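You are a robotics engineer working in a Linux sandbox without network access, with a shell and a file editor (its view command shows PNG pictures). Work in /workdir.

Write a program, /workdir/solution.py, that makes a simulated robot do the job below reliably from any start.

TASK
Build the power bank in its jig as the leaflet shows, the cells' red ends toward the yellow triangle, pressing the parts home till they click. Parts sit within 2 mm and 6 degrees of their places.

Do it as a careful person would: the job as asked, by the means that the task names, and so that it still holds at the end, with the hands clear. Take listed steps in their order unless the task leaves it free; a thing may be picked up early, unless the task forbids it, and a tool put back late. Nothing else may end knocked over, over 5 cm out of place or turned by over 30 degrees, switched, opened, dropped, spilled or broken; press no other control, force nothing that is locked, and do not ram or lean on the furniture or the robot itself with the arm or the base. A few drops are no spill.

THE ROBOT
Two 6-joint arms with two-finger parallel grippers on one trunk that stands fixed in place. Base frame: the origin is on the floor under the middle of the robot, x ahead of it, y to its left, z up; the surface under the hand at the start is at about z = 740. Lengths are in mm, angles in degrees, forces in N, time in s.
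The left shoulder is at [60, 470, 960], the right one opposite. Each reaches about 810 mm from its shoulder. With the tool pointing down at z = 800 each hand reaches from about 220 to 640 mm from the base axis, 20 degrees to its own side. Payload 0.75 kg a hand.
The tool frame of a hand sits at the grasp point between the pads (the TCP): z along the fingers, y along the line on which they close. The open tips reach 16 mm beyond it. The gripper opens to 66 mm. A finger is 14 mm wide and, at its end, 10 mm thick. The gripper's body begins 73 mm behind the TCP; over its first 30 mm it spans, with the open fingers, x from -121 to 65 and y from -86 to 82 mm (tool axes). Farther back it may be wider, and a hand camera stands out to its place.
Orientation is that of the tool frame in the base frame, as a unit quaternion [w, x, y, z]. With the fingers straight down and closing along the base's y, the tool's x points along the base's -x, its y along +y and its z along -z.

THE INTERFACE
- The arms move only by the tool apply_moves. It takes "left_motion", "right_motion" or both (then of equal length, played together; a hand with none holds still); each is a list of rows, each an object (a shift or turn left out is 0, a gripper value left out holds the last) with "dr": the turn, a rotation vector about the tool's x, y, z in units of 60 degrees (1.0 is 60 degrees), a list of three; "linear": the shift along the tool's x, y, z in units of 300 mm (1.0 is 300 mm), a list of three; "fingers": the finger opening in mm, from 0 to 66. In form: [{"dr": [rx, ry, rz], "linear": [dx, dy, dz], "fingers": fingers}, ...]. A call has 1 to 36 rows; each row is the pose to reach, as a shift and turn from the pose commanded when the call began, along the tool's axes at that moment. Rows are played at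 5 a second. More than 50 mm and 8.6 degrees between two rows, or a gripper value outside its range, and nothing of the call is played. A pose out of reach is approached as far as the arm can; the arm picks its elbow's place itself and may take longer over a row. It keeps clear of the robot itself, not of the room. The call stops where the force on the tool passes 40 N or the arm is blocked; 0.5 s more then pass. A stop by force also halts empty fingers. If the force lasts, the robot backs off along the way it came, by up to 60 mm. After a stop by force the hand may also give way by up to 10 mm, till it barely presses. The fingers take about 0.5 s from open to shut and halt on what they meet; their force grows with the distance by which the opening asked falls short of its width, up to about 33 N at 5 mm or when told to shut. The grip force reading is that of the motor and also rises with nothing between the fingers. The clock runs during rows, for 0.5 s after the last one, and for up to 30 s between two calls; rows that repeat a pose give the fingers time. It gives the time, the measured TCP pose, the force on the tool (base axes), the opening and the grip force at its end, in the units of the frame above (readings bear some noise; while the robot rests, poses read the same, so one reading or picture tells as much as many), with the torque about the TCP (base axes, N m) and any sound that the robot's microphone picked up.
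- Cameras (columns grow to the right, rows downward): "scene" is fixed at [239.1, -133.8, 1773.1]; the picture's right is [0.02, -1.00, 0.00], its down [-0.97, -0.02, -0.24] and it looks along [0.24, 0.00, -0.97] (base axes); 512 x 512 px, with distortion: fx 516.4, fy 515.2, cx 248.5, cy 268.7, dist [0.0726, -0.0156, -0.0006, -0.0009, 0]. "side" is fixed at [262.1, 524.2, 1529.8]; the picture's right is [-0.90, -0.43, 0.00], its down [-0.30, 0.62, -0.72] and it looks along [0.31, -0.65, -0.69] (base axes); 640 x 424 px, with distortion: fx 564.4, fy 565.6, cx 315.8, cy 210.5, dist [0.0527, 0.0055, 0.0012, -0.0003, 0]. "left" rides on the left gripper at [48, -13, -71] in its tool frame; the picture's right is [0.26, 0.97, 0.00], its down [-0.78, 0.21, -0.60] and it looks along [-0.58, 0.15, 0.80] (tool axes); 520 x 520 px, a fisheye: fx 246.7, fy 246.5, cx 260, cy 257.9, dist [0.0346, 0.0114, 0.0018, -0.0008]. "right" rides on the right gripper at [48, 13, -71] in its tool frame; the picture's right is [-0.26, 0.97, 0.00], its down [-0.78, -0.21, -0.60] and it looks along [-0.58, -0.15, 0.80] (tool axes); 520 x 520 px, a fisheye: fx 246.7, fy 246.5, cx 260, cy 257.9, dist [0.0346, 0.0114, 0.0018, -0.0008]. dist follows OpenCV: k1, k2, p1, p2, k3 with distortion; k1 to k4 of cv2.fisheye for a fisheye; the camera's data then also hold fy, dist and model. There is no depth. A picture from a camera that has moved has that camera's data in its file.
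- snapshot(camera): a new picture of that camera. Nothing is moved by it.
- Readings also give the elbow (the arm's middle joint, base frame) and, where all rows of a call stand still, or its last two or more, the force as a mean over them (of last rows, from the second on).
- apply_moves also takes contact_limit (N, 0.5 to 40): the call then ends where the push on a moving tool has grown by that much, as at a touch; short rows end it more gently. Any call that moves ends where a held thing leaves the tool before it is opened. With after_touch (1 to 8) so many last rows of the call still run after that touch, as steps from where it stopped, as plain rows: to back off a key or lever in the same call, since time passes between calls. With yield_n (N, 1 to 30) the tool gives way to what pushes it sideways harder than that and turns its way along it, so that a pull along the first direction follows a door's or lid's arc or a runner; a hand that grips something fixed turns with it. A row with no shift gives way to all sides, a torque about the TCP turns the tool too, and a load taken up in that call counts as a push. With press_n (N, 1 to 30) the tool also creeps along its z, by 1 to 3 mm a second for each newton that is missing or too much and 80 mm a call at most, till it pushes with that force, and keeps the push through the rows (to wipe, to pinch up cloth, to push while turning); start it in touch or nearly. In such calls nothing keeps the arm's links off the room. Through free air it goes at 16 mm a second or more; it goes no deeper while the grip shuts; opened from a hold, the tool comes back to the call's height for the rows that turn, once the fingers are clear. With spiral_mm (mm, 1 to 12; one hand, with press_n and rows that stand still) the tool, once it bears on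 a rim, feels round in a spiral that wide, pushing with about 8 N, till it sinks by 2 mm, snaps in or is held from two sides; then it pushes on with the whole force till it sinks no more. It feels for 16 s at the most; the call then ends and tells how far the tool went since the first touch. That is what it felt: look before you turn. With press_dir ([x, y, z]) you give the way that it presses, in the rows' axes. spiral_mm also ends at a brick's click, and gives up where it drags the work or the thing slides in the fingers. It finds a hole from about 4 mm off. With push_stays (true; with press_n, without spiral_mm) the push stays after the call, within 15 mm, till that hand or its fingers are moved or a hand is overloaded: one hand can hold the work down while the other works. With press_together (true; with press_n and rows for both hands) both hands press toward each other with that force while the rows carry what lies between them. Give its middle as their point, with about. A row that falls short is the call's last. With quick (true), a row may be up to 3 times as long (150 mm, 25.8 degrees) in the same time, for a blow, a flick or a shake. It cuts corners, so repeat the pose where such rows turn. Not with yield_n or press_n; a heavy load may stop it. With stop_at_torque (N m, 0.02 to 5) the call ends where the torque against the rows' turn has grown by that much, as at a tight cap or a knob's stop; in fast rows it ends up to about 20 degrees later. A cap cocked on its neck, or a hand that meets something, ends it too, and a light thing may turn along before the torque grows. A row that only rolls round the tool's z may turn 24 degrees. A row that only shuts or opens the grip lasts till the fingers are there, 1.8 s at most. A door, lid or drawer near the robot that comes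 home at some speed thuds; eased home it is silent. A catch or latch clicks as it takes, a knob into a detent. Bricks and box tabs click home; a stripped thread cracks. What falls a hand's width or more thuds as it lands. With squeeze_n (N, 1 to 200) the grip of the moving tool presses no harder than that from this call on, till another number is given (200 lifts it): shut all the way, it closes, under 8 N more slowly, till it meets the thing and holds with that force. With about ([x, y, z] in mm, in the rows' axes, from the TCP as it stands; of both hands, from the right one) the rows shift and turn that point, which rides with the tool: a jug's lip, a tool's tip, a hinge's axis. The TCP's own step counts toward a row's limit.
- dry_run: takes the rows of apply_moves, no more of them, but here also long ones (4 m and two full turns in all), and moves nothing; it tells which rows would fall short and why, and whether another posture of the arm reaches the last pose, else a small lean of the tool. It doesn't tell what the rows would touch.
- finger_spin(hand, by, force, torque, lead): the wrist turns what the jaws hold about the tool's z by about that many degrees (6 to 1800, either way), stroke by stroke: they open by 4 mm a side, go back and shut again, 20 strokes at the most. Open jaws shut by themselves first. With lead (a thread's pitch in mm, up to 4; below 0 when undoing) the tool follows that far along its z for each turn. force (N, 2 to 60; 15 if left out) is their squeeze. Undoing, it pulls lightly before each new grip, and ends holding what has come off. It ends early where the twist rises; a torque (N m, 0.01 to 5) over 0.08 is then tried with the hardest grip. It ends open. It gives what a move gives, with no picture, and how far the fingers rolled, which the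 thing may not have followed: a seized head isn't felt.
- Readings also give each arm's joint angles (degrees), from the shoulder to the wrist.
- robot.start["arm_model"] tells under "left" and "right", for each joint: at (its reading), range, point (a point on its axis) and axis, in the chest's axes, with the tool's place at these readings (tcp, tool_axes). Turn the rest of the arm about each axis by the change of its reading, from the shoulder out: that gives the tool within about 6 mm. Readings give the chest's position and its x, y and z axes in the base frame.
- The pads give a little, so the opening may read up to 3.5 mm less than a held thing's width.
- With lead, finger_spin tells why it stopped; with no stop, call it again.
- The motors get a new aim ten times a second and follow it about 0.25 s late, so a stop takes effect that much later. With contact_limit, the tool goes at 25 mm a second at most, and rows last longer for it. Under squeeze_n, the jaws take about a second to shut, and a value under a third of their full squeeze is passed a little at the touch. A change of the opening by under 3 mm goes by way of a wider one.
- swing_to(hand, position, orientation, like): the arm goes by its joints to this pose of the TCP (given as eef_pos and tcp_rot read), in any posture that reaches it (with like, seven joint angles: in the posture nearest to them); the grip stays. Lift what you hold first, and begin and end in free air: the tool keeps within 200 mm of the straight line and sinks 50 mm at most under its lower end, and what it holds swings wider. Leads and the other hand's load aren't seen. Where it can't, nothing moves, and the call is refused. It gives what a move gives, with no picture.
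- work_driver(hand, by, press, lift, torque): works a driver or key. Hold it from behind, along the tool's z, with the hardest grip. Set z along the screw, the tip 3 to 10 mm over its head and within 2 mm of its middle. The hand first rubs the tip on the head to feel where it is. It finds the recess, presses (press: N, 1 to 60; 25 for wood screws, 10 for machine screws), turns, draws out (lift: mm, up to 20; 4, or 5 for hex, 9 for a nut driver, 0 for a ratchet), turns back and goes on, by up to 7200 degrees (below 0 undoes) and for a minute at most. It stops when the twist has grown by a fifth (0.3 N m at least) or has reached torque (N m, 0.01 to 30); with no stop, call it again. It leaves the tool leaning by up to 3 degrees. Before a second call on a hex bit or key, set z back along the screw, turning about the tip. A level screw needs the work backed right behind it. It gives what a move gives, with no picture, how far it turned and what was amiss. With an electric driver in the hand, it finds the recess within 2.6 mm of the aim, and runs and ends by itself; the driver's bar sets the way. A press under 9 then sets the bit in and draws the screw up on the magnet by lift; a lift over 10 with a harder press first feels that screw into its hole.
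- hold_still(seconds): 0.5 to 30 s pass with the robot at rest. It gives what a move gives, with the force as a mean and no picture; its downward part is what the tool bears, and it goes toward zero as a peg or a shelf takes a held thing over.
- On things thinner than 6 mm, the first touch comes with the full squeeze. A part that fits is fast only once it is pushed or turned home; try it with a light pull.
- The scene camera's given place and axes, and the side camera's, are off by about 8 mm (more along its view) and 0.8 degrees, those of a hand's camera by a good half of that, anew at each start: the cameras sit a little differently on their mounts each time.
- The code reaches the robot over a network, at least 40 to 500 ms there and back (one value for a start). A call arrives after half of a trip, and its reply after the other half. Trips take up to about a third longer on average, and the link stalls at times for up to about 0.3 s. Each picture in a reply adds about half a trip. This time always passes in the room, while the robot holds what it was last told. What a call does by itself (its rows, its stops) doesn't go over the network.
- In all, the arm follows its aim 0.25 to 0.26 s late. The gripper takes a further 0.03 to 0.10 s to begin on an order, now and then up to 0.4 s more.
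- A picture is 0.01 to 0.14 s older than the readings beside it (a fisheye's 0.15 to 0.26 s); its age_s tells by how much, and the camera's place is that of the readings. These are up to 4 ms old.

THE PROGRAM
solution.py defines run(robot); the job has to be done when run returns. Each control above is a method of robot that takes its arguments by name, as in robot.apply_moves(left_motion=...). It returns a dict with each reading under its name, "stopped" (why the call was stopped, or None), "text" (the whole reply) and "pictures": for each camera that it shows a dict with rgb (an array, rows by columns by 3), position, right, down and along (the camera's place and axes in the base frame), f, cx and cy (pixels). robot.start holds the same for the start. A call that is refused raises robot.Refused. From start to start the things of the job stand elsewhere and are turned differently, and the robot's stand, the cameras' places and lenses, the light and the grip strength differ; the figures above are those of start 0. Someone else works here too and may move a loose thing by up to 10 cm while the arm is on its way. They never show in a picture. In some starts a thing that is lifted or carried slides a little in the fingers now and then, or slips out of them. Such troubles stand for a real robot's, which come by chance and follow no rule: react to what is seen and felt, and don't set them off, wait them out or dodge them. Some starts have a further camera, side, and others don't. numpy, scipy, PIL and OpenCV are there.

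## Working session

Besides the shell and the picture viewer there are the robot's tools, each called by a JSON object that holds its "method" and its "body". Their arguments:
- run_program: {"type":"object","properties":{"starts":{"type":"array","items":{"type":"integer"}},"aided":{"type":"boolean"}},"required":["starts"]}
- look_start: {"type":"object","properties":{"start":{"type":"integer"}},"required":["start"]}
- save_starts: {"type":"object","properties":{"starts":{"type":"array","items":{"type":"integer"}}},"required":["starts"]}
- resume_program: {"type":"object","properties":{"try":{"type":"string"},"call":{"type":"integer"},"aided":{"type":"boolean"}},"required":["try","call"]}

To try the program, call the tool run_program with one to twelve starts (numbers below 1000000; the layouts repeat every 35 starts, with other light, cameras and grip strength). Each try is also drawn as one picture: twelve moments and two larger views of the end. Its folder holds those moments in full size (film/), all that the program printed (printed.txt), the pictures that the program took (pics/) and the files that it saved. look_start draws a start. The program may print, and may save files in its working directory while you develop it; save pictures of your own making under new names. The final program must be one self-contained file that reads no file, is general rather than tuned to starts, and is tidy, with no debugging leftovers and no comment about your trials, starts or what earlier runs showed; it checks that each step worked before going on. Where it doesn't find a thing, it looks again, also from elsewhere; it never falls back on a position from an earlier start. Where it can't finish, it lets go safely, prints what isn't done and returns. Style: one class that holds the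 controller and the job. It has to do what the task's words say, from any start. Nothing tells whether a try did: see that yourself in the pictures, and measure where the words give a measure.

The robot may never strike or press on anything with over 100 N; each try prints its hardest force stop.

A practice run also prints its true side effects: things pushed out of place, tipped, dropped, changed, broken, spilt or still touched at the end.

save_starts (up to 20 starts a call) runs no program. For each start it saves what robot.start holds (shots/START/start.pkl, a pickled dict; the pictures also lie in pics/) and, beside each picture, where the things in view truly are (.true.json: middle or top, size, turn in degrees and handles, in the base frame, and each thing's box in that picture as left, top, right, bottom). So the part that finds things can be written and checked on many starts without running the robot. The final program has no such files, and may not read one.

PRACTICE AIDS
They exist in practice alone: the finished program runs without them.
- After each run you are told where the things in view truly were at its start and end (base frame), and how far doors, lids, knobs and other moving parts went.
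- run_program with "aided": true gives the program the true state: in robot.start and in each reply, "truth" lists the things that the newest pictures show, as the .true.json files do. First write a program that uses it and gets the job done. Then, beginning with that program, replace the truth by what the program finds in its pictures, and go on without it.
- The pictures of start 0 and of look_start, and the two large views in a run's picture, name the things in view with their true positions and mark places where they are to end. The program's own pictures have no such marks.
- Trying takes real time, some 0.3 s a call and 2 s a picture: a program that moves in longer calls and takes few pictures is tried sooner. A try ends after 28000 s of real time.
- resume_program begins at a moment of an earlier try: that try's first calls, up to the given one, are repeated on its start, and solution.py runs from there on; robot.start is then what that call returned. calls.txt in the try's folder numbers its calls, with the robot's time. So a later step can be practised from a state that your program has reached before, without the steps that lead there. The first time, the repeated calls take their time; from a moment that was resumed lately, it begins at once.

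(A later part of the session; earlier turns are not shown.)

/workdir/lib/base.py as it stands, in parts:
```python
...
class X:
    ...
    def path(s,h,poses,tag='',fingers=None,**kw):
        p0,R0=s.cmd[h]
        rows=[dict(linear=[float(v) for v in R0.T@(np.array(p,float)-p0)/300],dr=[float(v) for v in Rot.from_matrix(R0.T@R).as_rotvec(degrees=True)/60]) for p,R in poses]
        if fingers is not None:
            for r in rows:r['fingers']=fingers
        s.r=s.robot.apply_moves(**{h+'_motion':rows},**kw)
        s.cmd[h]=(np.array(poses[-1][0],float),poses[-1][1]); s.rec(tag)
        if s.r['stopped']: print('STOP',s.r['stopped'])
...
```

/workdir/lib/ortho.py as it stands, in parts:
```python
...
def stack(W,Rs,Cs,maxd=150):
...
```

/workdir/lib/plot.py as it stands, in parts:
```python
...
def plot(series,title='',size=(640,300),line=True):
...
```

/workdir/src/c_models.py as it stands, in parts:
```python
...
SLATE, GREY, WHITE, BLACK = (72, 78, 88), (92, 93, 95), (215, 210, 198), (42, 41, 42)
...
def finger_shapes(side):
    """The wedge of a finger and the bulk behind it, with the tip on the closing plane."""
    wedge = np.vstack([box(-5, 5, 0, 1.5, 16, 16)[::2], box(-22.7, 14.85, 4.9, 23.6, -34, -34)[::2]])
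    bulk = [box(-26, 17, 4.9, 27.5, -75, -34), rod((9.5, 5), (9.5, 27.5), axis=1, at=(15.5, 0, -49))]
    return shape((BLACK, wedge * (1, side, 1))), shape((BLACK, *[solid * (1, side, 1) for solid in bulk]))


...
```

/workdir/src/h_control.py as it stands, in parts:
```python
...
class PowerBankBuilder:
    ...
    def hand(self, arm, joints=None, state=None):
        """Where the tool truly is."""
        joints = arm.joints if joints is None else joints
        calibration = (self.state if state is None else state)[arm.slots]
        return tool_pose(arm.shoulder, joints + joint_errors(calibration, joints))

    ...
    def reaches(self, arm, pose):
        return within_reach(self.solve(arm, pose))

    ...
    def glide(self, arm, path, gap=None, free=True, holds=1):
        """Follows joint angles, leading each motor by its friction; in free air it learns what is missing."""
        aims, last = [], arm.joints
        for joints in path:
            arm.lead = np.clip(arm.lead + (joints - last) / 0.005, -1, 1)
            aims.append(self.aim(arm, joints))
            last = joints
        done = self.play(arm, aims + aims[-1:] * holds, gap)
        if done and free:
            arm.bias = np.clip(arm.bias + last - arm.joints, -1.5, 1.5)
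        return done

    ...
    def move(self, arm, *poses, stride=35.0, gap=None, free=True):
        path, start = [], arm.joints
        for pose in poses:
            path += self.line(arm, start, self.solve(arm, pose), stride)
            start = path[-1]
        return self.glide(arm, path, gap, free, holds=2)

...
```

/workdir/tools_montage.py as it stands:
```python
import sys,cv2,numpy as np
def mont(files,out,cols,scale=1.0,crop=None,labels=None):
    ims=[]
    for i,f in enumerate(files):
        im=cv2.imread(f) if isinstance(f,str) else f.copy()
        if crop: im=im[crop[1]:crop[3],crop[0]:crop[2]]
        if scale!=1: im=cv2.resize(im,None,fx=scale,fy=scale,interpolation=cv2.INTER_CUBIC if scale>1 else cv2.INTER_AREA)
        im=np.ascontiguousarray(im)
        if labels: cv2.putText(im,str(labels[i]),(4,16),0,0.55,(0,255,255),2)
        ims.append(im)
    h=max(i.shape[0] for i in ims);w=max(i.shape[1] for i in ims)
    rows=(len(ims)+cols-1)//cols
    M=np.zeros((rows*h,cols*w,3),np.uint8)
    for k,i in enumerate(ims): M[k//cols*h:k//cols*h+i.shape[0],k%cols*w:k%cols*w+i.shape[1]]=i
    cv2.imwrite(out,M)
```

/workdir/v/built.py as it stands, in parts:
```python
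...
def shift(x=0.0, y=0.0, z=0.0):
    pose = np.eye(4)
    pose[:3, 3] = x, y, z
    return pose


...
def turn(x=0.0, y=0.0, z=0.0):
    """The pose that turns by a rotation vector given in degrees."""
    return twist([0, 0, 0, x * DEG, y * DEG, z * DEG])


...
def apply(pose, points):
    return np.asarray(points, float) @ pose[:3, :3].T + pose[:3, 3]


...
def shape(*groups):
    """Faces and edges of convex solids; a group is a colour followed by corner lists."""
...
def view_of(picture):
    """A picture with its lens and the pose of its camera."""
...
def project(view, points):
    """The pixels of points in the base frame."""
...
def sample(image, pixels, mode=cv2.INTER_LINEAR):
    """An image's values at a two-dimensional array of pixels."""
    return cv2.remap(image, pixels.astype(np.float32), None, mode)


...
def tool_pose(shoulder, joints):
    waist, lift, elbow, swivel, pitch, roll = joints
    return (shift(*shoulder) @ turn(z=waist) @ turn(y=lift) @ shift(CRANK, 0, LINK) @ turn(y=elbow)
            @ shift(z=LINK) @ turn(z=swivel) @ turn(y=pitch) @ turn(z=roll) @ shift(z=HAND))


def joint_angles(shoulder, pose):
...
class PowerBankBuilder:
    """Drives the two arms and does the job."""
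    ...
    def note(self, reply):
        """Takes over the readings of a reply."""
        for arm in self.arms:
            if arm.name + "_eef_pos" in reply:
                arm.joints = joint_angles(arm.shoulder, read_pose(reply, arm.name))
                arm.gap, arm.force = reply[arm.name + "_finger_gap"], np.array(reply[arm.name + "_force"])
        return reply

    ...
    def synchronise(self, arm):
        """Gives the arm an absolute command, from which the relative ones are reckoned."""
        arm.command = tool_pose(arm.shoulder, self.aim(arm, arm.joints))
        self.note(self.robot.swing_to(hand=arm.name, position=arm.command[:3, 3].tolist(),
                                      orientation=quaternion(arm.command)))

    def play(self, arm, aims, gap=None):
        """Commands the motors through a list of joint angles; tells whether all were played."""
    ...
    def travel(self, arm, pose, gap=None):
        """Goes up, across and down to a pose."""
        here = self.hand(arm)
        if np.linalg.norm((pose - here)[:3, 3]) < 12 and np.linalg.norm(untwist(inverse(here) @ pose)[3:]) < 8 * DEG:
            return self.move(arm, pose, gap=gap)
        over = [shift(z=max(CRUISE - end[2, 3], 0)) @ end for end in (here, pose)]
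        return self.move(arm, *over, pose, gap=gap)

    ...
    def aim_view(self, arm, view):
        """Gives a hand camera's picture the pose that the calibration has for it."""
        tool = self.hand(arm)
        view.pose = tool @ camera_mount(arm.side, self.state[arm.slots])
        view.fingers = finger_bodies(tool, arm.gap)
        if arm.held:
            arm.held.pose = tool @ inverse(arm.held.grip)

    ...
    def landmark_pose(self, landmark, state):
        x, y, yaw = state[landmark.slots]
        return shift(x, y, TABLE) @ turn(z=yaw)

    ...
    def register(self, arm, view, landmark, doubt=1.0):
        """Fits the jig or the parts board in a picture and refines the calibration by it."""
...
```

{"method": "run_program", "body": {"starts": [22,8], "aided": true}}

```text
start 22: the program ran to its end; ended at 169 s after 207 calls; force stops 0; side effects: none; picture: runs/014_start22/film.png
truly, at the start (base frame, mm): lower shell middle [328.0, 93.0, 760.0], turned -90.0 degrees; upper shell middle [328.0, 13.0, 759.0], turned -90.0 degrees; lithium cell middle [557.0, -179.0, 749.0], turned -97.0 degrees; lithium cell middle [394.0, -190.0, 749.0], turned -152.0 degrees; lithium cell middle [325.0, -140.0, 754.0], turned 44.0 degrees; lithium cell middle [652.0, -110.0, 749.0], turned 98.0 degrees; charge board middle [480.0, 93.0, 755.0], turned -90.0 degrees; charge indicator middle [480.0, 35.0, 758.0], turned -90.0 degrees; power button middle [291.0, -198.0, 747.0], turned -69.0 degrees; indicator window middle [480.0, -55.0, 755.0], turned -90.0 degrees; port panel middle [441.0, 30.0, 754.0], turned 88.0 degrees; torch panel middle [547.0, 72.0, 752.0], turned 0.0 degrees; power bank parts board middle [380.0,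 -15.0, 751.0], turned -90.0 degrees; power bank jig middle [365.0, 200.0, 753.0], turned -90.0 degrees; replacement screen middle [305.0, -283.0, 754.0], turned -90.0 degrees; pressure plate middle [465.0, -283.0, 757.0], turned -90.0 degrees
truly, at the end (base frame, mm): lower shell middle [328.0, 93.0, 760.0], turned -90.0 degrees; upper shell middle [328.0, 13.0, 759.0], turned -90.0 degrees; lithium cell middle [557.0, -179.0, 749.0], turned -97.0 degrees; lithium cell middle [394.0, -190.0, 749.0], turned -152.0 degrees; lithium cell middle [325.0, -140.0, 754.0], turned 44.0 degrees; lithium cell middle [652.0, -110.0, 749.0], turned 98.0 degrees; charge board middle [480.0, 93.0, 755.0], turned -90.0 degrees; charge indicator middle [480.0, 35.0, 758.0], turned -90.0 degrees; power button middle [291.0, -198.0, 747.0], turned -69.0 degrees; indicator window middle [480.0, -55.0, 755.0], turned -90.0 degrees; port panel middle [441.0, 30.0, 754.0], turned 88.0 degrees; torch panel middle [547.0, 72.0, 752.0], turned 0.0 degrees; power bank jig middle [365.0, 200.0, 753.0], turned -90.0 degrees; power bank parts board middle [380.0, -15.0, 751.0], turned -90.0 degrees; replacement screen middle [305.0, -283.0, 754.0], turned -90.0 degrees; pressure plate middle [465.0, -283.0, 757.0], turned -90.0 degrees

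start 8: the program ran to its end; ended at 186 s after 106 calls; force stops 0; side effects: none; picture: runs/014_start8/film.png
truly, at the start (base frame, mm): lower shell middle [328.0, 93.0, 760.0], turned -90.0 degrees; upper shell middle [328.0, 13.0, 759.0], turned -90.0 degrees; lithium cell middle [602.0, -175.0, 749.0], turned -15.0 degrees; lithium cell middle [412.0, -220.0, 749.0], turned 116.0 degrees; lithium cell middle [307.0, -152.0, 754.0], turned -83.0 degrees; lithium cell middle [479.0, -179.0, 752.0], turned -23.0 degrees; charge board middle [480.0, 93.0, 755.0], turned -90.0 degrees; charge indicator middle [480.0, 35.0, 758.0], turned -90.0 degrees; power button middle [518.0, 51.0, 752.0], turned -104.0 degrees; indicator window middle [480.0, -55.0, 755.0], turned -90.0 degrees; port panel middle [560.0, -187.0, 749.0], turned 110.0 degrees; torch panel middle [251.0, -47.0, 754.0], turned 24.0 degrees; power bank jig middle [365.0, 200.0, 753.0], turned -90.0 degrees; power bank parts board middle [380.0, -15.0, 751.0], turned -90.0 degrees; replacement screen middle [305.0, -283.0, 754.0], turned -90.0 degrees; pressure plate middle [465.0, -283.0, 757.0], turned -90.0 degrees
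truly, at the end (base frame, mm): lower shell middle [328.0, 93.0, 760.0], turned -90.0 degrees; upper shell middle [328.0, 13.0, 759.0], turned -90.0 degrees; lithium cell middle [602.0, -175.0, 749.0], turned -15.0 degrees; lithium cell middle [412.0, -220.0, 749.0], turned 116.0 degrees; lithium cell middle [307.0, -152.0, 754.0], turned -83.0 degrees; lithium cell middle [479.0, -179.0, 752.0], turned -23.0 degrees; charge board middle [480.0, 93.0, 755.0], turned -90.0 degrees; charge indicator middle [480.0, 35.0, 758.0], turned -90.0 degrees; power button middle [518.0, 51.0, 752.0], turned -104.0 degrees; indicator window middle [480.0, -55.0, 755.0], turned -90.0 degrees; port panel middle [560.0, -187.0, 749.0], turned 110.0 degrees; torch panel middle [251.0, -47.0, 754.0], turned 24.0 degrees; power bank jig middle [365.0, 200.0, 753.0], turned -90.0 degrees; power bank parts board middle [380.0, -15.0, 751.0], turned -90.0 degrees; replacement screen middle [305.0, -283.0, 754.0], turned -90.0 degrees; pressure plate middle [465.0, -283.0, 757.0], turned -90.0 degrees
```

```bash
cd /workdir && cat > /tmp/a.py <<'E'
from lib.dev import *
from lib.plot import plot
from tools_montage import mont
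sh=np.array([60,470,960.])
L=pickle.load(open('runs/014_start22/log.pkl','rb'));ims=[]
for j in(0,2,4,3,1):
    D=[d for d in L if d['tag']=='s%d'%j];C=np.array([d['c'] for d in D]);Q=np.array([d['q'] for d in D]);P=np.array([d['r']['left_eef_pos'] for d in D])
    n=np.arange(len(D));PC=np.array([tool_pose(sh,c)[:3,3] for c in C])
    R=turn(z=C[0,0])[:3,:3];P=(P-P[0])@R;PC=(PC-PC[0])@R
    ims.append(plot([(n,C[:,j]-C[0,j])]+[(n,Q[:,k]-Q[0,k]) for k in(j,)],'joint %d cmd, meas'%j,(500,260)))
    ims.append(plot([(n,Q[:,k]-Q[0,k]) for k in range(6) if k!=j],'others',(400,260)))
    ims.append(plot([(n,P[:,k]) for k in range(3)],'rad tang z',(500,260)))
mont(ims,'v/a.png',3)
L=pickle.load(open('runs/014_start8/log.pkl','rb'))
for n in(1,4,16,34):
  for t in 'ud':
    P=np.array([d['r']['left_eef_pos'] for d in L if d['tag']==t+str(n)]);print(t,n,P.mean(0),P.std(0))
    if t=='d':print((P-P.mean(0)).T)
E
./py /tmp/a.py
```

```text
u 1 [365.66 198.2  839.54] [0.63 0.56 0.66]
d 1 [365.74 197.93 832.19] [0.57 0.53 0.26]
[[-0.24  0.06  1.26 -0.34 -0.74 -0.04  0.36 -0.34]
 [ 0.57  0.07 -0.83  0.27  0.77 -0.03 -0.73 -0.12]
 [-0.09  0.11 -0.39 -0.29  0.41  0.31  0.01 -0.09]]
u 4 [365.86 197.93 839.84] [0.55 0.43 0.7 ]
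d 4 [366.18 197.46 831.62] [0.39 0.34 0.51]
[[-0.48 -0.48  0.12  0.32 -0.08 -0.28  0.12  0.72]
 [ 0.34  0.04 -0.06  0.04  0.24  0.34 -0.16 -0.76]
 [ 0.48 -0.73 -0.33 -0.33  0.38  0.08  0.88 -0.42]]
u 16 [367.14 196.61 839.91] [0.65 0.61 0.59]
d 16 [366.45 197.11 831.59] [0.41 0.29 0.41]
[[-0.55 -0.55  0.05  0.05  0.15  0.65 -0.25  0.45]
 [ 0.49  0.39  0.09 -0.21 -0.11 -0.21 -0.01 -0.41]
 [ 0.61 -0.19  0.51  0.21 -0.39  0.01 -0.09 -0.69]]
u 34 [368.15 195.92 840.01] [0.82 0.68 0.4 ]
d 34 [367.55 196.2  831.17] [0.3  0.32 0.32]
[[-0.25 -0.25  0.15 -0.15 -0.35 -0.05  0.55  0.35]
 [ 0.1   0.    0.2   0.5   0.3  -0.5  -0.4  -0.2 ]
 [-0.17  0.33 -0.07  0.33 -0.27 -0.38 -0.27  0.53]]
```

View /workdir/v/a.png

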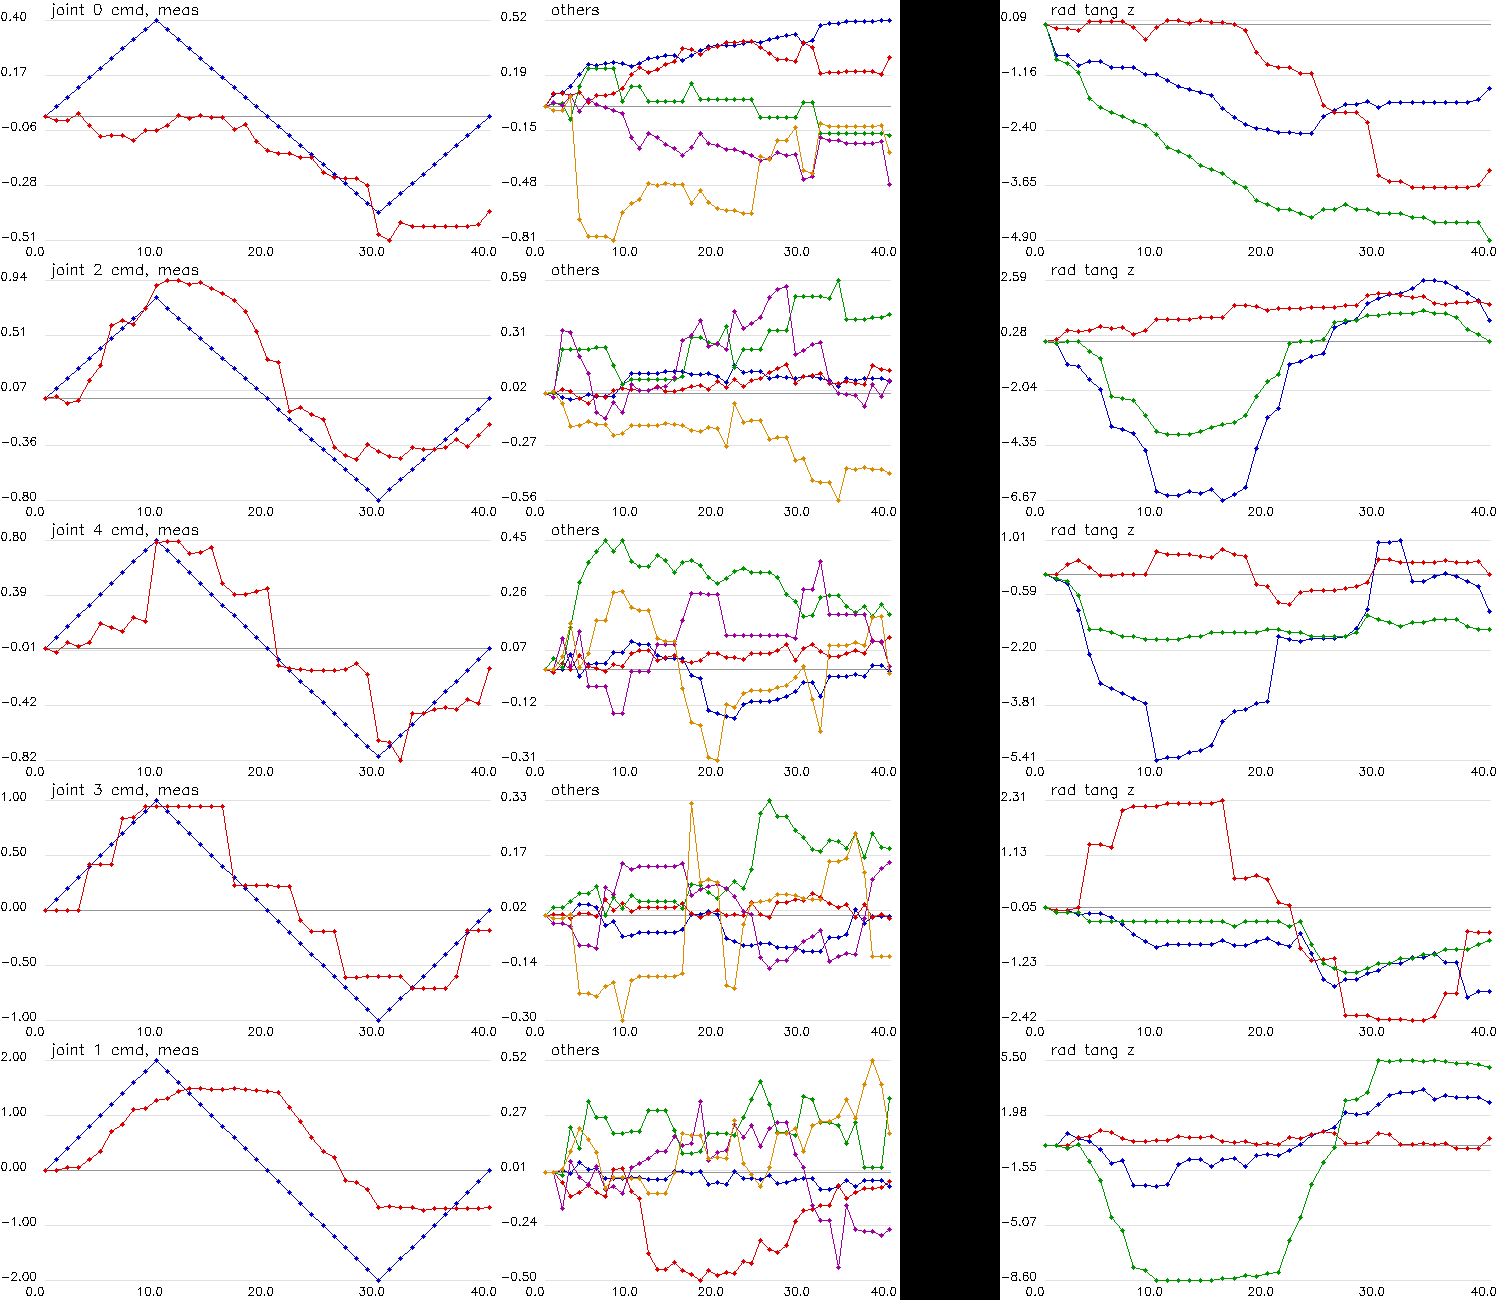

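```bash
cd /workdir && cat > solution.py <<'E'
import sys; sys.path.insert(0,'/workdir')
from lib.dev import *
def run(robot):
    robot=Spy(robot);b=PowerBankBuilder(robot);arm=b.left;b.synchronise(arm);log=[]
    def rec(tag):
        r=dict(robot.last);r.pop('truth',0);log.append(dict(tag=tag,t=robot.last['clock'],q=arm.joints.copy(),c=joint_angles(arm.shoulder,arm.command),r=r))
    b.travel(arm,shift(365,200,830)@DOWN);c=joint_angles(arm.shoulder,arm.command);rec('a')
    for m in((1,) if robot.start['left_eef_pos'][1]>205 else (2.5,)):
      a=m*np.array([.7,-1.5,-1,-1.5,2.5,1.5])+[0,-1,0,0,0,0]
      for n in(1,3,10):
        for k in range(12):
            b.play(arm,[c+a]*2+[c+a*(1-(i+1)/n) for i in range(n)]);rec('d%g_%d'%(m,n))
            b.play(arm,[c-.15*np.sign(a)]);rec('e%g_%d'%(m,n))
            b.note(robot.hold_still(seconds=1));rec('f%g_%d'%(m,n))
    pickle.dump(log,open('log.pkl','wb'))
E
cat > /tmp/a.py <<'E'
from lib.dev import *
L=pickle.load(open('runs/014_start22/log.pkl','rb'))
for d in L[:14]+L[124:150]:
    print(d['c'],d['q'],np.array(d['r']['left_joint angles'])[[0,1,3,4,5,6]],d['r']['left_force'],d['r']['left_moment'])
E
./py /tmp/a.py
```

```text
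[-41.61  22.24 105.28  -0.07  52.01 -41.64] [-41.3   22.41 105.    -0.11  52.51 -41.01] [ 41.3  22.5 104.9   0.1  52.6  41. ] [2.5, -1.5, 4.9] [0.34, 0.19, -0.1]
[-41.61  22.24 105.28  -0.07  52.01 -41.64] [-41.31  22.43 105.03  -0.11  52.47 -41.02] [ 41.3  22.5 104.9   0.1  52.6  41. ] [2.6, -0.9, 5.7] [0.26, 0.23, -0.11]
[-41.57  22.24 105.28  -0.07  52.01 -41.64] [-41.33  22.49 105.1   -0.1   52.49 -41.05] [ 41.3  22.7 104.9   0.1  52.6  41. ] [-0.6, 2.3, 3.9] [0.28, 0.15, -0.12]
[-41.53  22.24 105.28  -0.07  52.01 -41.64] [-41.33  22.51 105.1   -0.1   52.48 -41.05] [ 41.3  22.7 104.9   0.1  52.5  41. ] [1.4, -1.7, 4.5] [0.32, 0.21, -0.06]
[-41.49  22.24 105.28  -0.07  52.01 -41.64] [-41.3   22.54 105.09  -0.19  52.54 -40.96] [ 41.3  22.7 105.    0.1  52.5  41. ] [1.1, -2.2, 4.4] [0.27, 0.22, -0.08]
[-41.45  22.24 105.28  -0.07  52.01 -41.64] [-41.35  22.62 105.11   0.01  52.44 -41.7 ] [ 41.3  22.7 105.    0.   52.5  41.6] [-2.3, 3.5, 4.7] [0.04, 0.17, 0.03]
[-41.41  22.24 105.28  -0.07  52.01 -41.64] [-41.4   22.68 105.05   0.12  52.51 -41.81] [ 41.4  22.7 105.    0.   52.4  41.6] [2.3, -1.7, 5.0] [0.19, 0.36, 0.03]
[-41.37  22.24 105.28  -0.07  52.01 -41.64] [-41.39  22.67 105.09   0.12  52.48 -41.81] [ 41.4  22.8 105.    0.   52.4  41.6] [-1.8, 1.8, 4.2] [0.11, 0.26, 0.04]
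[-41.33  22.24 105.28  -0.07  52.01 -41.64] [-41.39  22.68 105.09   0.12  52.46 -41.81] [ 41.4  22.8 105.   -0.1  52.4  41.6] [-1.7, 1.6, 5.2] [0.11, 0.22, 0.01]
[-41.29  22.24 105.28  -0.07  52.01 -41.64] [-41.41  22.69 105.1    0.12  52.45 -41.83] [ 41.4  22.8 105.   -0.1  52.4  41.7] [-2.1, 3.2, 1.9] [0.08, 0.12, -0.02]
[-41.25  22.24 105.28  -0.07  52.01 -41.64] [-41.37  22.68 105.14  -0.08  52.43 -41.67] [ 41.4  22.8 105.    0.1  52.4  41.6] [0.8, 0.3, 2.5] [0.32, 0.24, -0.05]
[-41.21  22.24 105.28  -0.07  52.01 -41.64] [-41.37  22.67 105.22   0.01  52.28 -41.61] [ 41.3  22.8 105.1   0.1  52.3  41.4] [2.6, -2.8, 4.3] [0.33, 0.26, -0.03]
[-41.25  22.24 105.28  -0.07  52.01 -41.64] [-41.35  22.68 105.26   0.01  52.22 -41.59] [ 41.3  22.8 105.1   0.1  52.3  41.4] [3.0, -2.5, 3.9] [0.33, 0.24, -0.02]
[-41.29  22.24 105.28  -0.07  52.01 -41.64] [-41.31  22.72 105.23  -0.08  52.31 -41.49] [ 41.3  22.8 105.2   0.1  52.2  41.4] [0.2, -1.1, 3.4] [0.29, 0.21, -0.03]
[-41.61  22.24 105.28  -0.07  52.01 -41.64] [-41.59  23.13 105.46  -0.07  51.82 -41.66] [ 41.6  23.2 105.4   0.1  51.8  41.5] [-0.1, 1.2, -0.5] [-0.14, -0.29, -0.09]
[-41.61  22.24 105.28   0.03  52.01 -41.64] [-41.6   23.13 105.48  -0.07  51.8  -41.67] [ 41.6  23.2 105.4   0.1  51.8  41.5] [-0.8, -0.6, 0.0] [-0.12, -0.29, -0.1]
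[-41.61  22.24 105.28   0.13  52.01 -41.64] [-41.6   23.13 105.48  -0.07  51.8  -41.67] [ 41.6  23.2 105.4   0.1  51.8  41.5] [2.3, -1.5, 0.5] [0.06, 0.1, -0.01]
[-41.61  22.24 105.28   0.23  52.01 -41.64] [-41.59  23.12 105.5   -0.07  51.79 -41.66] [ 41.6  23.2 105.4   0.1  51.8  41.5] [3.8, -3.7, 0.7] [0.11, 0.18, 0.03]
[-41.61  22.24 105.28   0.33  52.01 -41.64] [-41.56  23.14 105.52   0.34  51.73 -41.88] [ 41.6  23.2 105.4  -0.3  51.8  41.8] [0.6, -1.3, -0.1] [-0.26, -0.17, 0.07]
[-41.61  22.24 105.28   0.43  52.01 -41.64] [-41.56  23.14 105.52   0.34  51.73 -41.88] [ 41.6  23.2 105.4  -0.3  51.8  41.8] [0.1, 1.4, -0.3] [-0.25, -0.11, 0.03]
[-41.61  22.24 105.28   0.53  52.01 -41.64] [-41.57  23.13 105.54   0.34  51.72 -41.89] [ 41.6  23.2 105.4  -0.4  51.8  41.8] [-0.2, 0.9, -0.4] [-0.23, -0.11, 0.04]
[-41.61  22.24 105.28   0.63  52.01 -41.64] [-41.62  23.18 105.46   0.76  51.9  -41.86] [ 41.6  23.2 105.4  -0.7  51.8  41.8] [-1.0, 0.7, -0.5] [-0.28, -0.16, 0.06]
[-41.61  22.24 105.28   0.73  52.01 -41.64] [-41.61  23.15 105.51   0.76  51.88 -41.85] [ 41.6  23.2 105.4  -0.8  51.9  41.8] [0.7, 0.2, -0.8] [-0.29, -0.24, 0.1]
[-41.61  22.24 105.28   0.83  52.01 -41.64] [-41.65  23.16 105.48   0.87  51.97 -41.96] [ 41.6  23.2 105.4  -0.8  51.9  41.8] [1.1, -1.9, -1.2] [-0.25, -0.16, 0.13]
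[-41.61  22.24 105.28   0.93  52.01 -41.64] [-41.65  23.14 105.51   0.87  51.95 -41.84] [ 41.6  23.2 105.4  -0.8  52.   41.8] [-2.6, 1.6, -0.6] [-0.31, -0.21, 0.08]
[-41.61  22.24 105.28   0.83  52.01 -41.64] [-41.64  23.15 105.5    0.87  51.96 -41.84] [ 41.6  23.2 105.4  -0.8  52.   41.8] [-1.2, 1.2, -0.3] [-0.12, -0.03, 0.08]
[-41.61  22.24 105.28   0.73  52.01 -41.64] [-41.64  23.15 105.5    0.87  51.96 -41.84] [ 41.6  23.2 105.4  -0.8  52.   41.8] [-1.2, 1.9, -0.2] [-0.1, -0.02, 0.05]
[-41.61  22.24 105.28   0.63  52.01 -41.64] [-41.64  23.15 105.5    0.87  51.96 -41.84] [ 41.6  23.3 105.4  -0.8  52.   41.8] [1.1, -0.6, 1.0] [-0.09, 0.01, 0.05]
[-41.61  22.24 105.28   0.53  52.01 -41.64] [-41.64  23.15 105.5    0.87  51.96 -41.84] [ 41.6  23.3 105.4  -0.8  52.   41.8] [2.8, -1.8, 1.6] [0.29, 0.24, -0.02]
[-41.61  22.24 105.28   0.43  52.01 -41.64] [-41.64  23.15 105.5    0.87  51.96 -41.84] [ 41.6  23.3 105.4  -0.8  52.   41.8] [-3.2, 2.1, 1.4] [0.02, -0.02, 0.01]
[-41.61  22.24 105.28   0.33  52.01 -41.64] [-41.63  23.17 105.48   0.87  51.97 -41.83] [ 41.6  23.3 105.4  -0.8  52.   41.8] [-2.5, 2.3, -0.3] [0.0, -0.03, 0.02]
[-41.61  22.24 105.28   0.23  52.01 -41.64] [-41.59  23.14 105.55   0.15  51.88 -41.33] [ 41.6  23.3 105.4  -0.1  52.   41.2] [-5.7, 3.3, -0.3] [-0.15, -0.34, -0.02]
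[-41.61  22.24 105.28   0.13  52.01 -41.64] [-41.59  23.13 105.54   0.15  51.89 -41.56] [ 41.6  23.3 105.4  -0.1  52.1  41.5] [-2.9, 1.7, 0.8] [0.0, 0.01, -0.05]
[-41.61  22.24 105.28   0.03  52.01 -41.64] [-41.58  23.14 105.52   0.15  51.9  -41.55] [ 41.6  23.3 105.4  -0.1  52.1  41.5] [-1.8, 2.6, 0.2] [-0.03, 0.0, 0.0]
[-41.61  22.24 105.28  -0.07  52.01 -41.64] [-41.59  23.15 105.51   0.15  51.91 -41.56] [ 41.6  23.3 105.3  -0.1  52.1  41.5] [-1.8, 1.4, -0.3] [0.01, -0.01, -0.03]
[-41.61  22.24 105.28  -0.17  52.01 -41.64] [-41.66  23.13 105.53   0.14  51.9  -41.86] [ 41.6  23.3 105.4  -0.1  52.   41.8] [4.9, -1.6, 0.4] [0.12, 0.1, 0.0]
[-41.61  22.24 105.28  -0.27  52.01 -41.64] [-41.66  23.13 105.55   0.14  51.88 -41.87] [ 41.6  23.3 105.4  -0.1  52.   41.8] [4.2, -1.8, 0.5] [0.12, 0.11, -0.04]
[-41.61  22.24 105.28  -0.37  52.01 -41.64] [-41.68  23.13 105.53  -0.17  51.83 -41.68] [ 41.6  23.3 105.4   0.2  51.9  41.5] [3.4, -3.5, 1.4] [0.28, 0.21, -0.05]
[-41.61  22.24 105.28  -0.47  52.01 -41.64] [-41.67  23.17 105.59  -0.27  51.82 -41.62] [ 41.6  23.3 105.5   0.3  51.8  41.5] [5.6, -4.6, 1.0] [0.32, 0.24, -0.06]
[-41.61  22.24 105.28  -0.57  52.01 -41.64] [-41.67  23.13 105.75  -0.27  51.7  -41.62] [ 41.7  23.3 105.6   0.3  51.7  41.5] [6.0, -4.1, 1.2] [0.32, 0.24, -0.04]
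```

{"method": "run_program", "body": {"starts": [22,8], "aided": true}}

```text
start 22: the program ran to its end; ended at 160 s after 110 calls; force stops 0; side effects: none; picture: runs/015_start22/film.png
truly, at the start (base frame, mm): lower shell middle [328.0, 93.0, 760.0], turned -90.0 degrees; upper shell middle [328.0, 13.0, 759.0], turned -90.0 degrees; lithium cell middle [557.0, -179.0, 749.0], turned -97.0 degrees; lithium cell middle [394.0, -190.0, 749.0], turned -152.0 degrees; lithium cell middle [325.0, -140.0, 754.0], turned 44.0 degrees; lithium cell middle [652.0, -110.0, 749.0], turned 98.0 degrees; charge board middle [480.0, 93.0, 755.0], turned -90.0 degrees; charge indicator middle [480.0, 35.0, 758.0], turned -90.0 degrees; power button middle [291.0, -198.0, 747.0], turned -69.0 degrees; indicator window middle [480.0, -55.0, 755.0], turned -90.0 degrees; port panel middle [441.0, 30.0, 754.0], turned 88.0 degrees; torch panel middle [547.0, 72.0, 752.0], turned 0.0 degrees; power bank parts board middle [380.0, -15.0, 751.0], turned -90.0 degrees; power bank jig middle [365.0, 200.0, 753.0], turned -90.0 degrees; replacement screen middle [305.0, -283.0, 754.0], turned -90.0 degrees; pressure plate middle [465.0, -283.0, 757.0], turned -90.0 degrees
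truly, at the end (base frame, mm): lower shell middle [328.0, 93.0, 760.0], turned -90.0 degrees; upper shell middle [328.0, 13.0, 759.0], turned -90.0 degrees; lithium cell middle [557.0, -179.0, 749.0], turned -97.0 degrees; lithium cell middle [394.0, -190.0, 749.0], turned -152.0 degrees; lithium cell middle [325.0, -140.0, 754.0], turned 44.0 degrees; lithium cell middle [652.0, -110.0, 749.0], turned 98.0 degrees; charge board middle [480.0, 93.0, 755.0], turned -90.0 degrees; charge indicator middle [480.0, 35.0, 758.0], turned -90.0 degrees; power button middle [291.0, -198.0, 747.0], turned -69.0 degrees; indicator window middle [480.0, -55.0, 755.0], turned -90.0 degrees; port panel middle [441.0, 30.0, 754.0], turned 88.0 degrees; torch panel middle [547.0, 72.0, 752.0], turned 0.0 degrees; power bank jig middle [365.0, 200.0, 753.0], turned -90.0 degrees; power bank parts board middle [380.0, -15.0, 751.0], turned -90.0 degrees; replacement screen middle [305.0, -283.0, 754.0], turned -90.0 degrees; pressure plate middle [465.0, -283.0, 757.0], turned -90.0 degrees

start 8: the program ran to its end; ended at 167 s after 110 calls; force stops 0; side effects: none; picture: runs/015_start8/film.png
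truly, at the start (base frame, mm): lower shell middle [328.0, 93.0, 760.0], turned -90.0 degrees; upper shell middle [328.0, 13.0, 759.0], turned -90.0 degrees; lithium cell middle [602.0, -175.0, 749.0], turned -15.0 degrees; lithium cell middle [412.0, -220.0, 749.0], turned 116.0 degrees; lithium cell middle [307.0, -152.0, 754.0], turned -83.0 degrees; lithium cell middle [479.0, -179.0, 752.0], turned -23.0 degrees; charge board middle [480.0, 93.0, 755.0], turned -90.0 degrees; charge indicator middle [480.0, 35.0, 758.0], turned -90.0 degrees; power button middle [518.0, 51.0, 752.0], turned -104.0 degrees; indicator window middle [480.0, -55.0, 755.0], turned -90.0 degrees; port panel middle [560.0, -187.0, 749.0], turned 110.0 degrees; torch panel middle [251.0, -47.0, 754.0], turned 24.0 degrees; power bank jig middle [365.0, 200.0, 753.0], turned -90.0 degrees; power bank parts board middle [380.0, -15.0, 751.0], turned -90.0 degrees; replacement screen middle [305.0, -283.0, 754.0], turned -90.0 degrees; pressure plate middle [465.0, -283.0, 757.0], turned -90.0 degrees
truly, at the end (base frame, mm): lower shell middle [328.0, 93.0, 760.0], turned -90.0 degrees; upper shell middle [328.0, 13.0, 759.0], turned -90.0 degrees; lithium cell middle [602.0, -175.0, 749.0], turned -15.0 degrees; lithium cell middle [412.0, -220.0, 749.0], turned 116.0 degrees; lithium cell middle [307.0, -152.0, 754.0], turned -83.0 degrees; lithium cell middle [479.0, -179.0, 752.0], turned -23.0 degrees; charge board middle [480.0, 93.0, 755.0], turned -90.0 degrees; charge indicator middle [480.0, 35.0, 758.0], turned -90.0 degrees; power button middle [518.0, 51.0, 752.0], turned -104.0 degrees; indicator window middle [480.0, -55.0, 755.0], turned -90.0 degrees; port panel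 middle [560.0, -187.0, 749.0], turned 110.0 degrees; torch panel middle [251.0, -47.0, 754.0], turned 24.0 degrees; power bank jig middle [365.0, 200.0, 753.0], turned -90.0 degrees; power bank parts board middle [380.0, -15.0, 751.0], turned -90.0 degrees; replacement screen middle [305.0, -283.0, 754.0], turned -90.0 degrees; pressure plate middle [465.0, -283.0, 757.0], turned -90.0 degrees
```

```bash
cd /workdir && cat > /tmp/a.py <<'E'
from lib.dev import *
for s in(22,8):
  L=pickle.load(open('runs/015_start%d/log.pkl'%s,'rb'))
  for t in dict.fromkeys(d['tag'] for d in L[1:]):
    D=[d for d in L if d['tag']==t];R=turn(z=D[0]['c'][0])[:3,:3]
    P=(np.array([d['r']['left_eef_pos'] for d in D])-[365,200,830])@R;Q=np.array([d['c']-d['q'] for d in D])
    print('%-9s'%t,P.mean(0),P.std(0),Q.mean(0),Q.std(0))
E
./py /tmp/a.py
```

```text
d1_1      [1.17 0.18 1.21] [1.22 0.96 0.84] [-0.27 -0.24  0.17  0.32 -0.21 -0.39] [0.14 0.22 0.33 0.09 0.25 0.21]
e1_1      [ 0.3  -0.54 -1.18] [1.02 0.82 0.78] [-0.24 -0.27  0.05  0.27  0.03 -0.28] [0.15 0.24 0.33 0.16 0.24 0.26]
f1_1      [-0.13 -0.65 -1.62] [1.03 0.8  0.81] [-0.21 -0.3  -0.    0.25  0.04 -0.27] [0.15 0.25 0.35 0.25 0.29 0.29]
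d1_3      [ 1.32 -0.14  1.55] [0.48 0.76 0.49] [-0.24 -0.23  0.23  0.38 -0.29 -0.37] [0.11 0.07 0.16 0.11 0.21 0.17]
e1_3      [ 0.68 -0.79 -0.52] [0.76 0.82 0.78] [-0.16 -0.28  0.23  0.17 -0.19 -0.05] [0.18 0.1  0.16 0.27 0.12 0.37]
f1_3      [ 0.31 -0.84 -0.95] [0.7  0.83 0.71] [-0.15 -0.3   0.16  0.17 -0.16 -0.07] [0.19 0.1  0.15 0.29 0.11 0.37]
d1_10     [0.59 0.04 1.18] [0.45 0.45 0.48] [-0.2  -0.16  0.02  0.19 -0.14 -0.16] [0.14 0.1  0.12 0.29 0.1  0.29]
e1_10     [-0.15 -0.49 -0.83] [0.45 0.45 0.52] [-0.16 -0.19 -0.01  0.06 -0.04 -0.01] [0.11 0.11 0.14 0.18 0.12 0.27]
f1_10     [-0.58 -0.62 -1.32] [0.39 0.39 0.53] [-0.15 -0.22 -0.07  0.07 -0.03 -0.05] [0.08 0.12 0.13 0.16 0.12 0.24]
d2.5_1    [ 0.97 -0.42  2.31] [1.02 0.89 1.  ] [-0.2  -0.07  0.15  0.36 -0.32 -0.38] [0.14 0.22 0.27 0.14 0.21 0.18]
e2.5_1    [ 0.47 -0.98 -0.17] [0.82 0.59 0.74] [-0.18 -0.1   0.01  0.28  0.06 -0.24] [0.05 0.2  0.23 0.12 0.14 0.11]
f2.5_1    [ 0.03 -1.06 -0.79] [0.8  0.55 0.78] [-0.17 -0.15 -0.06  0.27  0.09 -0.23] [0.06 0.2  0.23 0.14 0.15 0.14]
d2.5_3    [ 1.23 -0.46  2.13] [0.64 0.76 0.5 ] [-0.16 -0.1   0.15  0.27 -0.23 -0.13] [0.13 0.12 0.17 0.14 0.18 0.19]
e2.5_3    [ 0.65 -1.1  -0.13] [0.5  0.63 0.42] [-0.16 -0.12  0.05  0.28  0.03 -0.13] [0.1  0.11 0.15 0.13 0.19 0.14]
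f2.5_3    [ 0.06 -1.21 -0.74] [0.54 0.51 0.44] [-0.12 -0.15 -0.05  0.21  0.07 -0.06] [0.1  0.12 0.17 0.14 0.19 0.22]
d2.5_10   [ 1.21 -0.41  1.65] [0.66 0.34 0.66] [-0.16 -0.16  0.13  0.25 -0.17 -0.15] [0.06 0.13 0.14 0.14 0.23 0.19]
e2.5_10   [ 0.63 -1.   -0.01] [0.25 0.38 0.63] [-0.16 -0.1   0.05  0.24  0.02 -0.06] [0.07 0.15 0.16 0.14 0.22 0.12]
f2.5_10   [ 0.12 -1.24 -0.77] [0.27 0.42 0.7 ] [-0.1  -0.18 -0.01  0.18  0.04 -0.07] [0.09 0.15 0.19 0.17 0.25 0.15]
```

```bash
cd /workdir
python3 - <<'E'
p='/workdir/src/h_control.py';s=open(p).read()
s=s.replace("arm.bias = np.clip(arm.bias + last - arm.joints, -1.5, 1.5)","arm.bias = np.clip(arm.bias + 0.45 * (last - arm.joints), -1.5, 1.5)")
open(p,'w').write(s)
E
cat > solution.py <<'E'
import sys; sys.path.insert(0,'/workdir')
from lib.dev import *
def run(robot):
    robot=Spy(robot);b=PowerBankBuilder(robot);arm=b.left;b.synchronise(arm);log=[]
    def rec(tag):
        r=dict(robot.last);r.pop('truth',0);log.append(dict(tag=tag,t=robot.last['clock'],q=arm.joints.copy(),c=joint_angles(arm.shoulder,arm.command),r=r))
    p=np.array([470,320,756.]);a=np.arctan2(*(p-arm.shoulder)[1::-1])/DEG
    for lean,rolls in((0,[0]),(17,range(-160,161,40)),(33,[-90,-45,0,45,90])):
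      for roll in rolls:
        pose=shift(*p)@turn(z=a)@turn(y=-lean)@turn(z=roll)@DOWN
        if lean==33:pose=shift(*p)@turn(z=a)@turn(y=-lean)@turn(z=roll)@DOWN if (pose@[-121,0,-73,1])[2]>800 else None
        if pose is None or not b.reaches(arm,pose):print('skip',lean,roll);continue
        b.move(arm,shift(z=50)@pose,gap=0);b.move(arm,shift(z=18)@pose,stride=8);z=18
        while z>-25:
            z-=3;b.move(arm,shift(z=z)@pose,stride=1,free=False);rec((lean,roll,z))
            if b.hand(arm)[2,3]-756-z>5:break
        print(lean,roll,z,b.hand(arm)[:3,3],arm.force,arm.gap)
        b.move(arm,shift(z=50)@pose,stride=10)
    pickle.dump(log,open('log.pkl','wb'))
E
```

```text
(no output)
```

{"method": "run_program", "body": {"starts": [22], "aided": true}}

```text
start 22: the program ran to its end; ended at 227 s after 112 calls; force stops 0; side effects: none; picture: runs/016_start22/film.png
truly, at the start (base frame, mm): lower shell middle [328.0, 93.0, 760.0], turned -90.0 degrees; upper shell middle [328.0, 13.0, 759.0], turned -90.0 degrees; lithium cell middle [557.0, -179.0, 749.0], turned -97.0 degrees; lithium cell middle [394.0, -190.0, 749.0], turned -152.0 degrees; lithium cell middle [325.0, -140.0, 754.0], turned 44.0 degrees; lithium cell middle [652.0, -110.0, 749.0], turned 98.0 degrees; charge board middle [480.0, 93.0, 755.0], turned -90.0 degrees; charge indicator middle [480.0, 35.0, 758.0], turned -90.0 degrees; power button middle [291.0, -198.0, 747.0], turned -69.0 degrees; indicator window middle [480.0, -55.0, 755.0], turned -90.0 degrees; port panel middle [441.0, 30.0, 754.0], turned 88.0 degrees; torch panel middle [547.0, 72.0, 752.0], turned 0.0 degrees; power bank parts board middle [380.0, -15.0, 751.0], turned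 -90.0 degrees; power bank jig middle [365.0, 200.0, 753.0], turned -90.0 degrees; replacement screen middle [305.0, -283.0, 754.0], turned -90.0 degrees; pressure plate middle [465.0, -283.0, 757.0], turned -90.0 degrees
truly, at the end (base frame, mm): lower shell middle [328.0, 93.0, 760.0], turned -90.0 degrees; upper shell middle [328.0, 13.0, 759.0], turned -90.0 degrees; lithium cell middle [557.0, -179.0, 749.0], turned -97.0 degrees; lithium cell middle [394.0, -190.0, 749.0], turned -152.0 degrees; lithium cell middle [325.0, -140.0, 754.0], turned 44.0 degrees; lithium cell middle [652.0, -110.0, 749.0], turned 98.0 degrees; charge board middle [480.0, 93.0, 755.0], turned -90.0 degrees; charge indicator middle [480.0, 35.0, 758.0], turned -90.0 degrees; power button middle [291.0, -198.0, 747.0], turned -69.0 degrees; indicator window middle [480.0, -55.0, 755.0], turned -90.0 degrees; port panel middle [441.0, 30.0, 754.0], turned 88.0 degrees; torch panel middle [547.0, 72.0, 752.0], turned 0.0 degrees; power bank jig middle [365.0, 200.0, 753.0], turned -90.0 degrees; power bank leaflet middle [732.0, 236.0, 873.0], turned -92.0 degrees; power bank parts board middle [380.0, -15.0, 751.0], turned -90.0 degrees; replacement screen middle [305.0, -283.0, 754.0], turned -90.0 degrees
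0 0 -6 [470.2 319.2 755.5] [-10.3   2.8  14.5] 0.1
17 -160 -6 [470.9 319.5 757. ] [-17.9   7.1  22.8] 0.1
17 -120 -6 [472.3 319.8 757.4] [-13.7   5.9  20.3] 0.1
17 -80 -6 [469.6 320.6 757.2] [-13.2   5.3  23.8] 0.1
17 -40 -6 [469.8 319.7 757.2] [-17.5   4.9  24.2] 0.1
17 0 -6 [470.6 320.8 756.8] [-12.1   6.9  22. ] 0.1
17 40 -6 [470.7 320.4 757.4] [-18.2   5.3  21.4] 0.1
17 80 -6 [470.9 320.  757.1] [-20.7   6.2  23.3] 0.1
17 120 -6 [471.7 319.8 757.3] [-22.1   9.3  23.4] 0.1
17 160 -6 [470.9 320.5 756.7] [-9.2  4.  25.9] 0.1
skip 33 -90
skip 33 -45
skip 33 0
skip 33 45
skip 33 90
```

```bash
cd /workdir
python3 - <<'E'
p='/workdir/src/c_models.py';s=open(p).read()
s=s.replace('''    return shape((BLACK, wedge * (1, side, 1))), shape((BLACK, *[solid * (1, side, 1) for solid in bulk]))''','''    return [shape((BLACK, *[solid * (1, side, 1) + (4, 0, 0) for solid in solids])) for solids in ([wedge], bulk)]''')
open(p,'w').write(s)
E
cat > /tmp/a.py <<'E'
from lib.dev import *
from tools_montage import mont
class R:pass
ims=[]
for s in(17,22):
    D=pickle.load(open('runs/010_start%d/log.pkl'%s,'rb'));r=R();r.start=pickle.load(open('shots/%d/start.pkl'%s,'rb'));b=PowerBankBuilder(r);b.state=D['state']
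    b.jig.pose=b.landmark_pose(b.jig,b.state);b.tray.pose=b.landmark_pose(b.tray,b.state)
    for i in (6,9,10):
        d=D['views'][i];arm=b.left if d['arm']=='left' else b.right;arm.joints=d['q'];arm.gap=d['gap'];v=view_of(d['pic']);b.aim_view(arm,v)
        for l in (b.tray,b.jig,b.tray):b.register(arm,v,l)
        X,Y=np.meshgrid(np.arange(160,-160,-.625),np.arange(160,-160,-.625),indexing='ij')
        P=apply(b.tray.pose,np.stack([X,Y,0*X+9],-1));im=sample(v.rgb,project(v,P))[...,::-1].copy()
        for k in range(-150,151,50):
            u=int((160-k)/.625);cv2.putText(im,str(k),(u-8,10),0,.35,(0,255,255));cv2.putText(im,str(k),(0,u+3),0,.35,(0,255,255))
        ims.append(im)
mont(ims,'v/a.png',3)
E
./py /tmp/a.py
```

```text
(no output)
```

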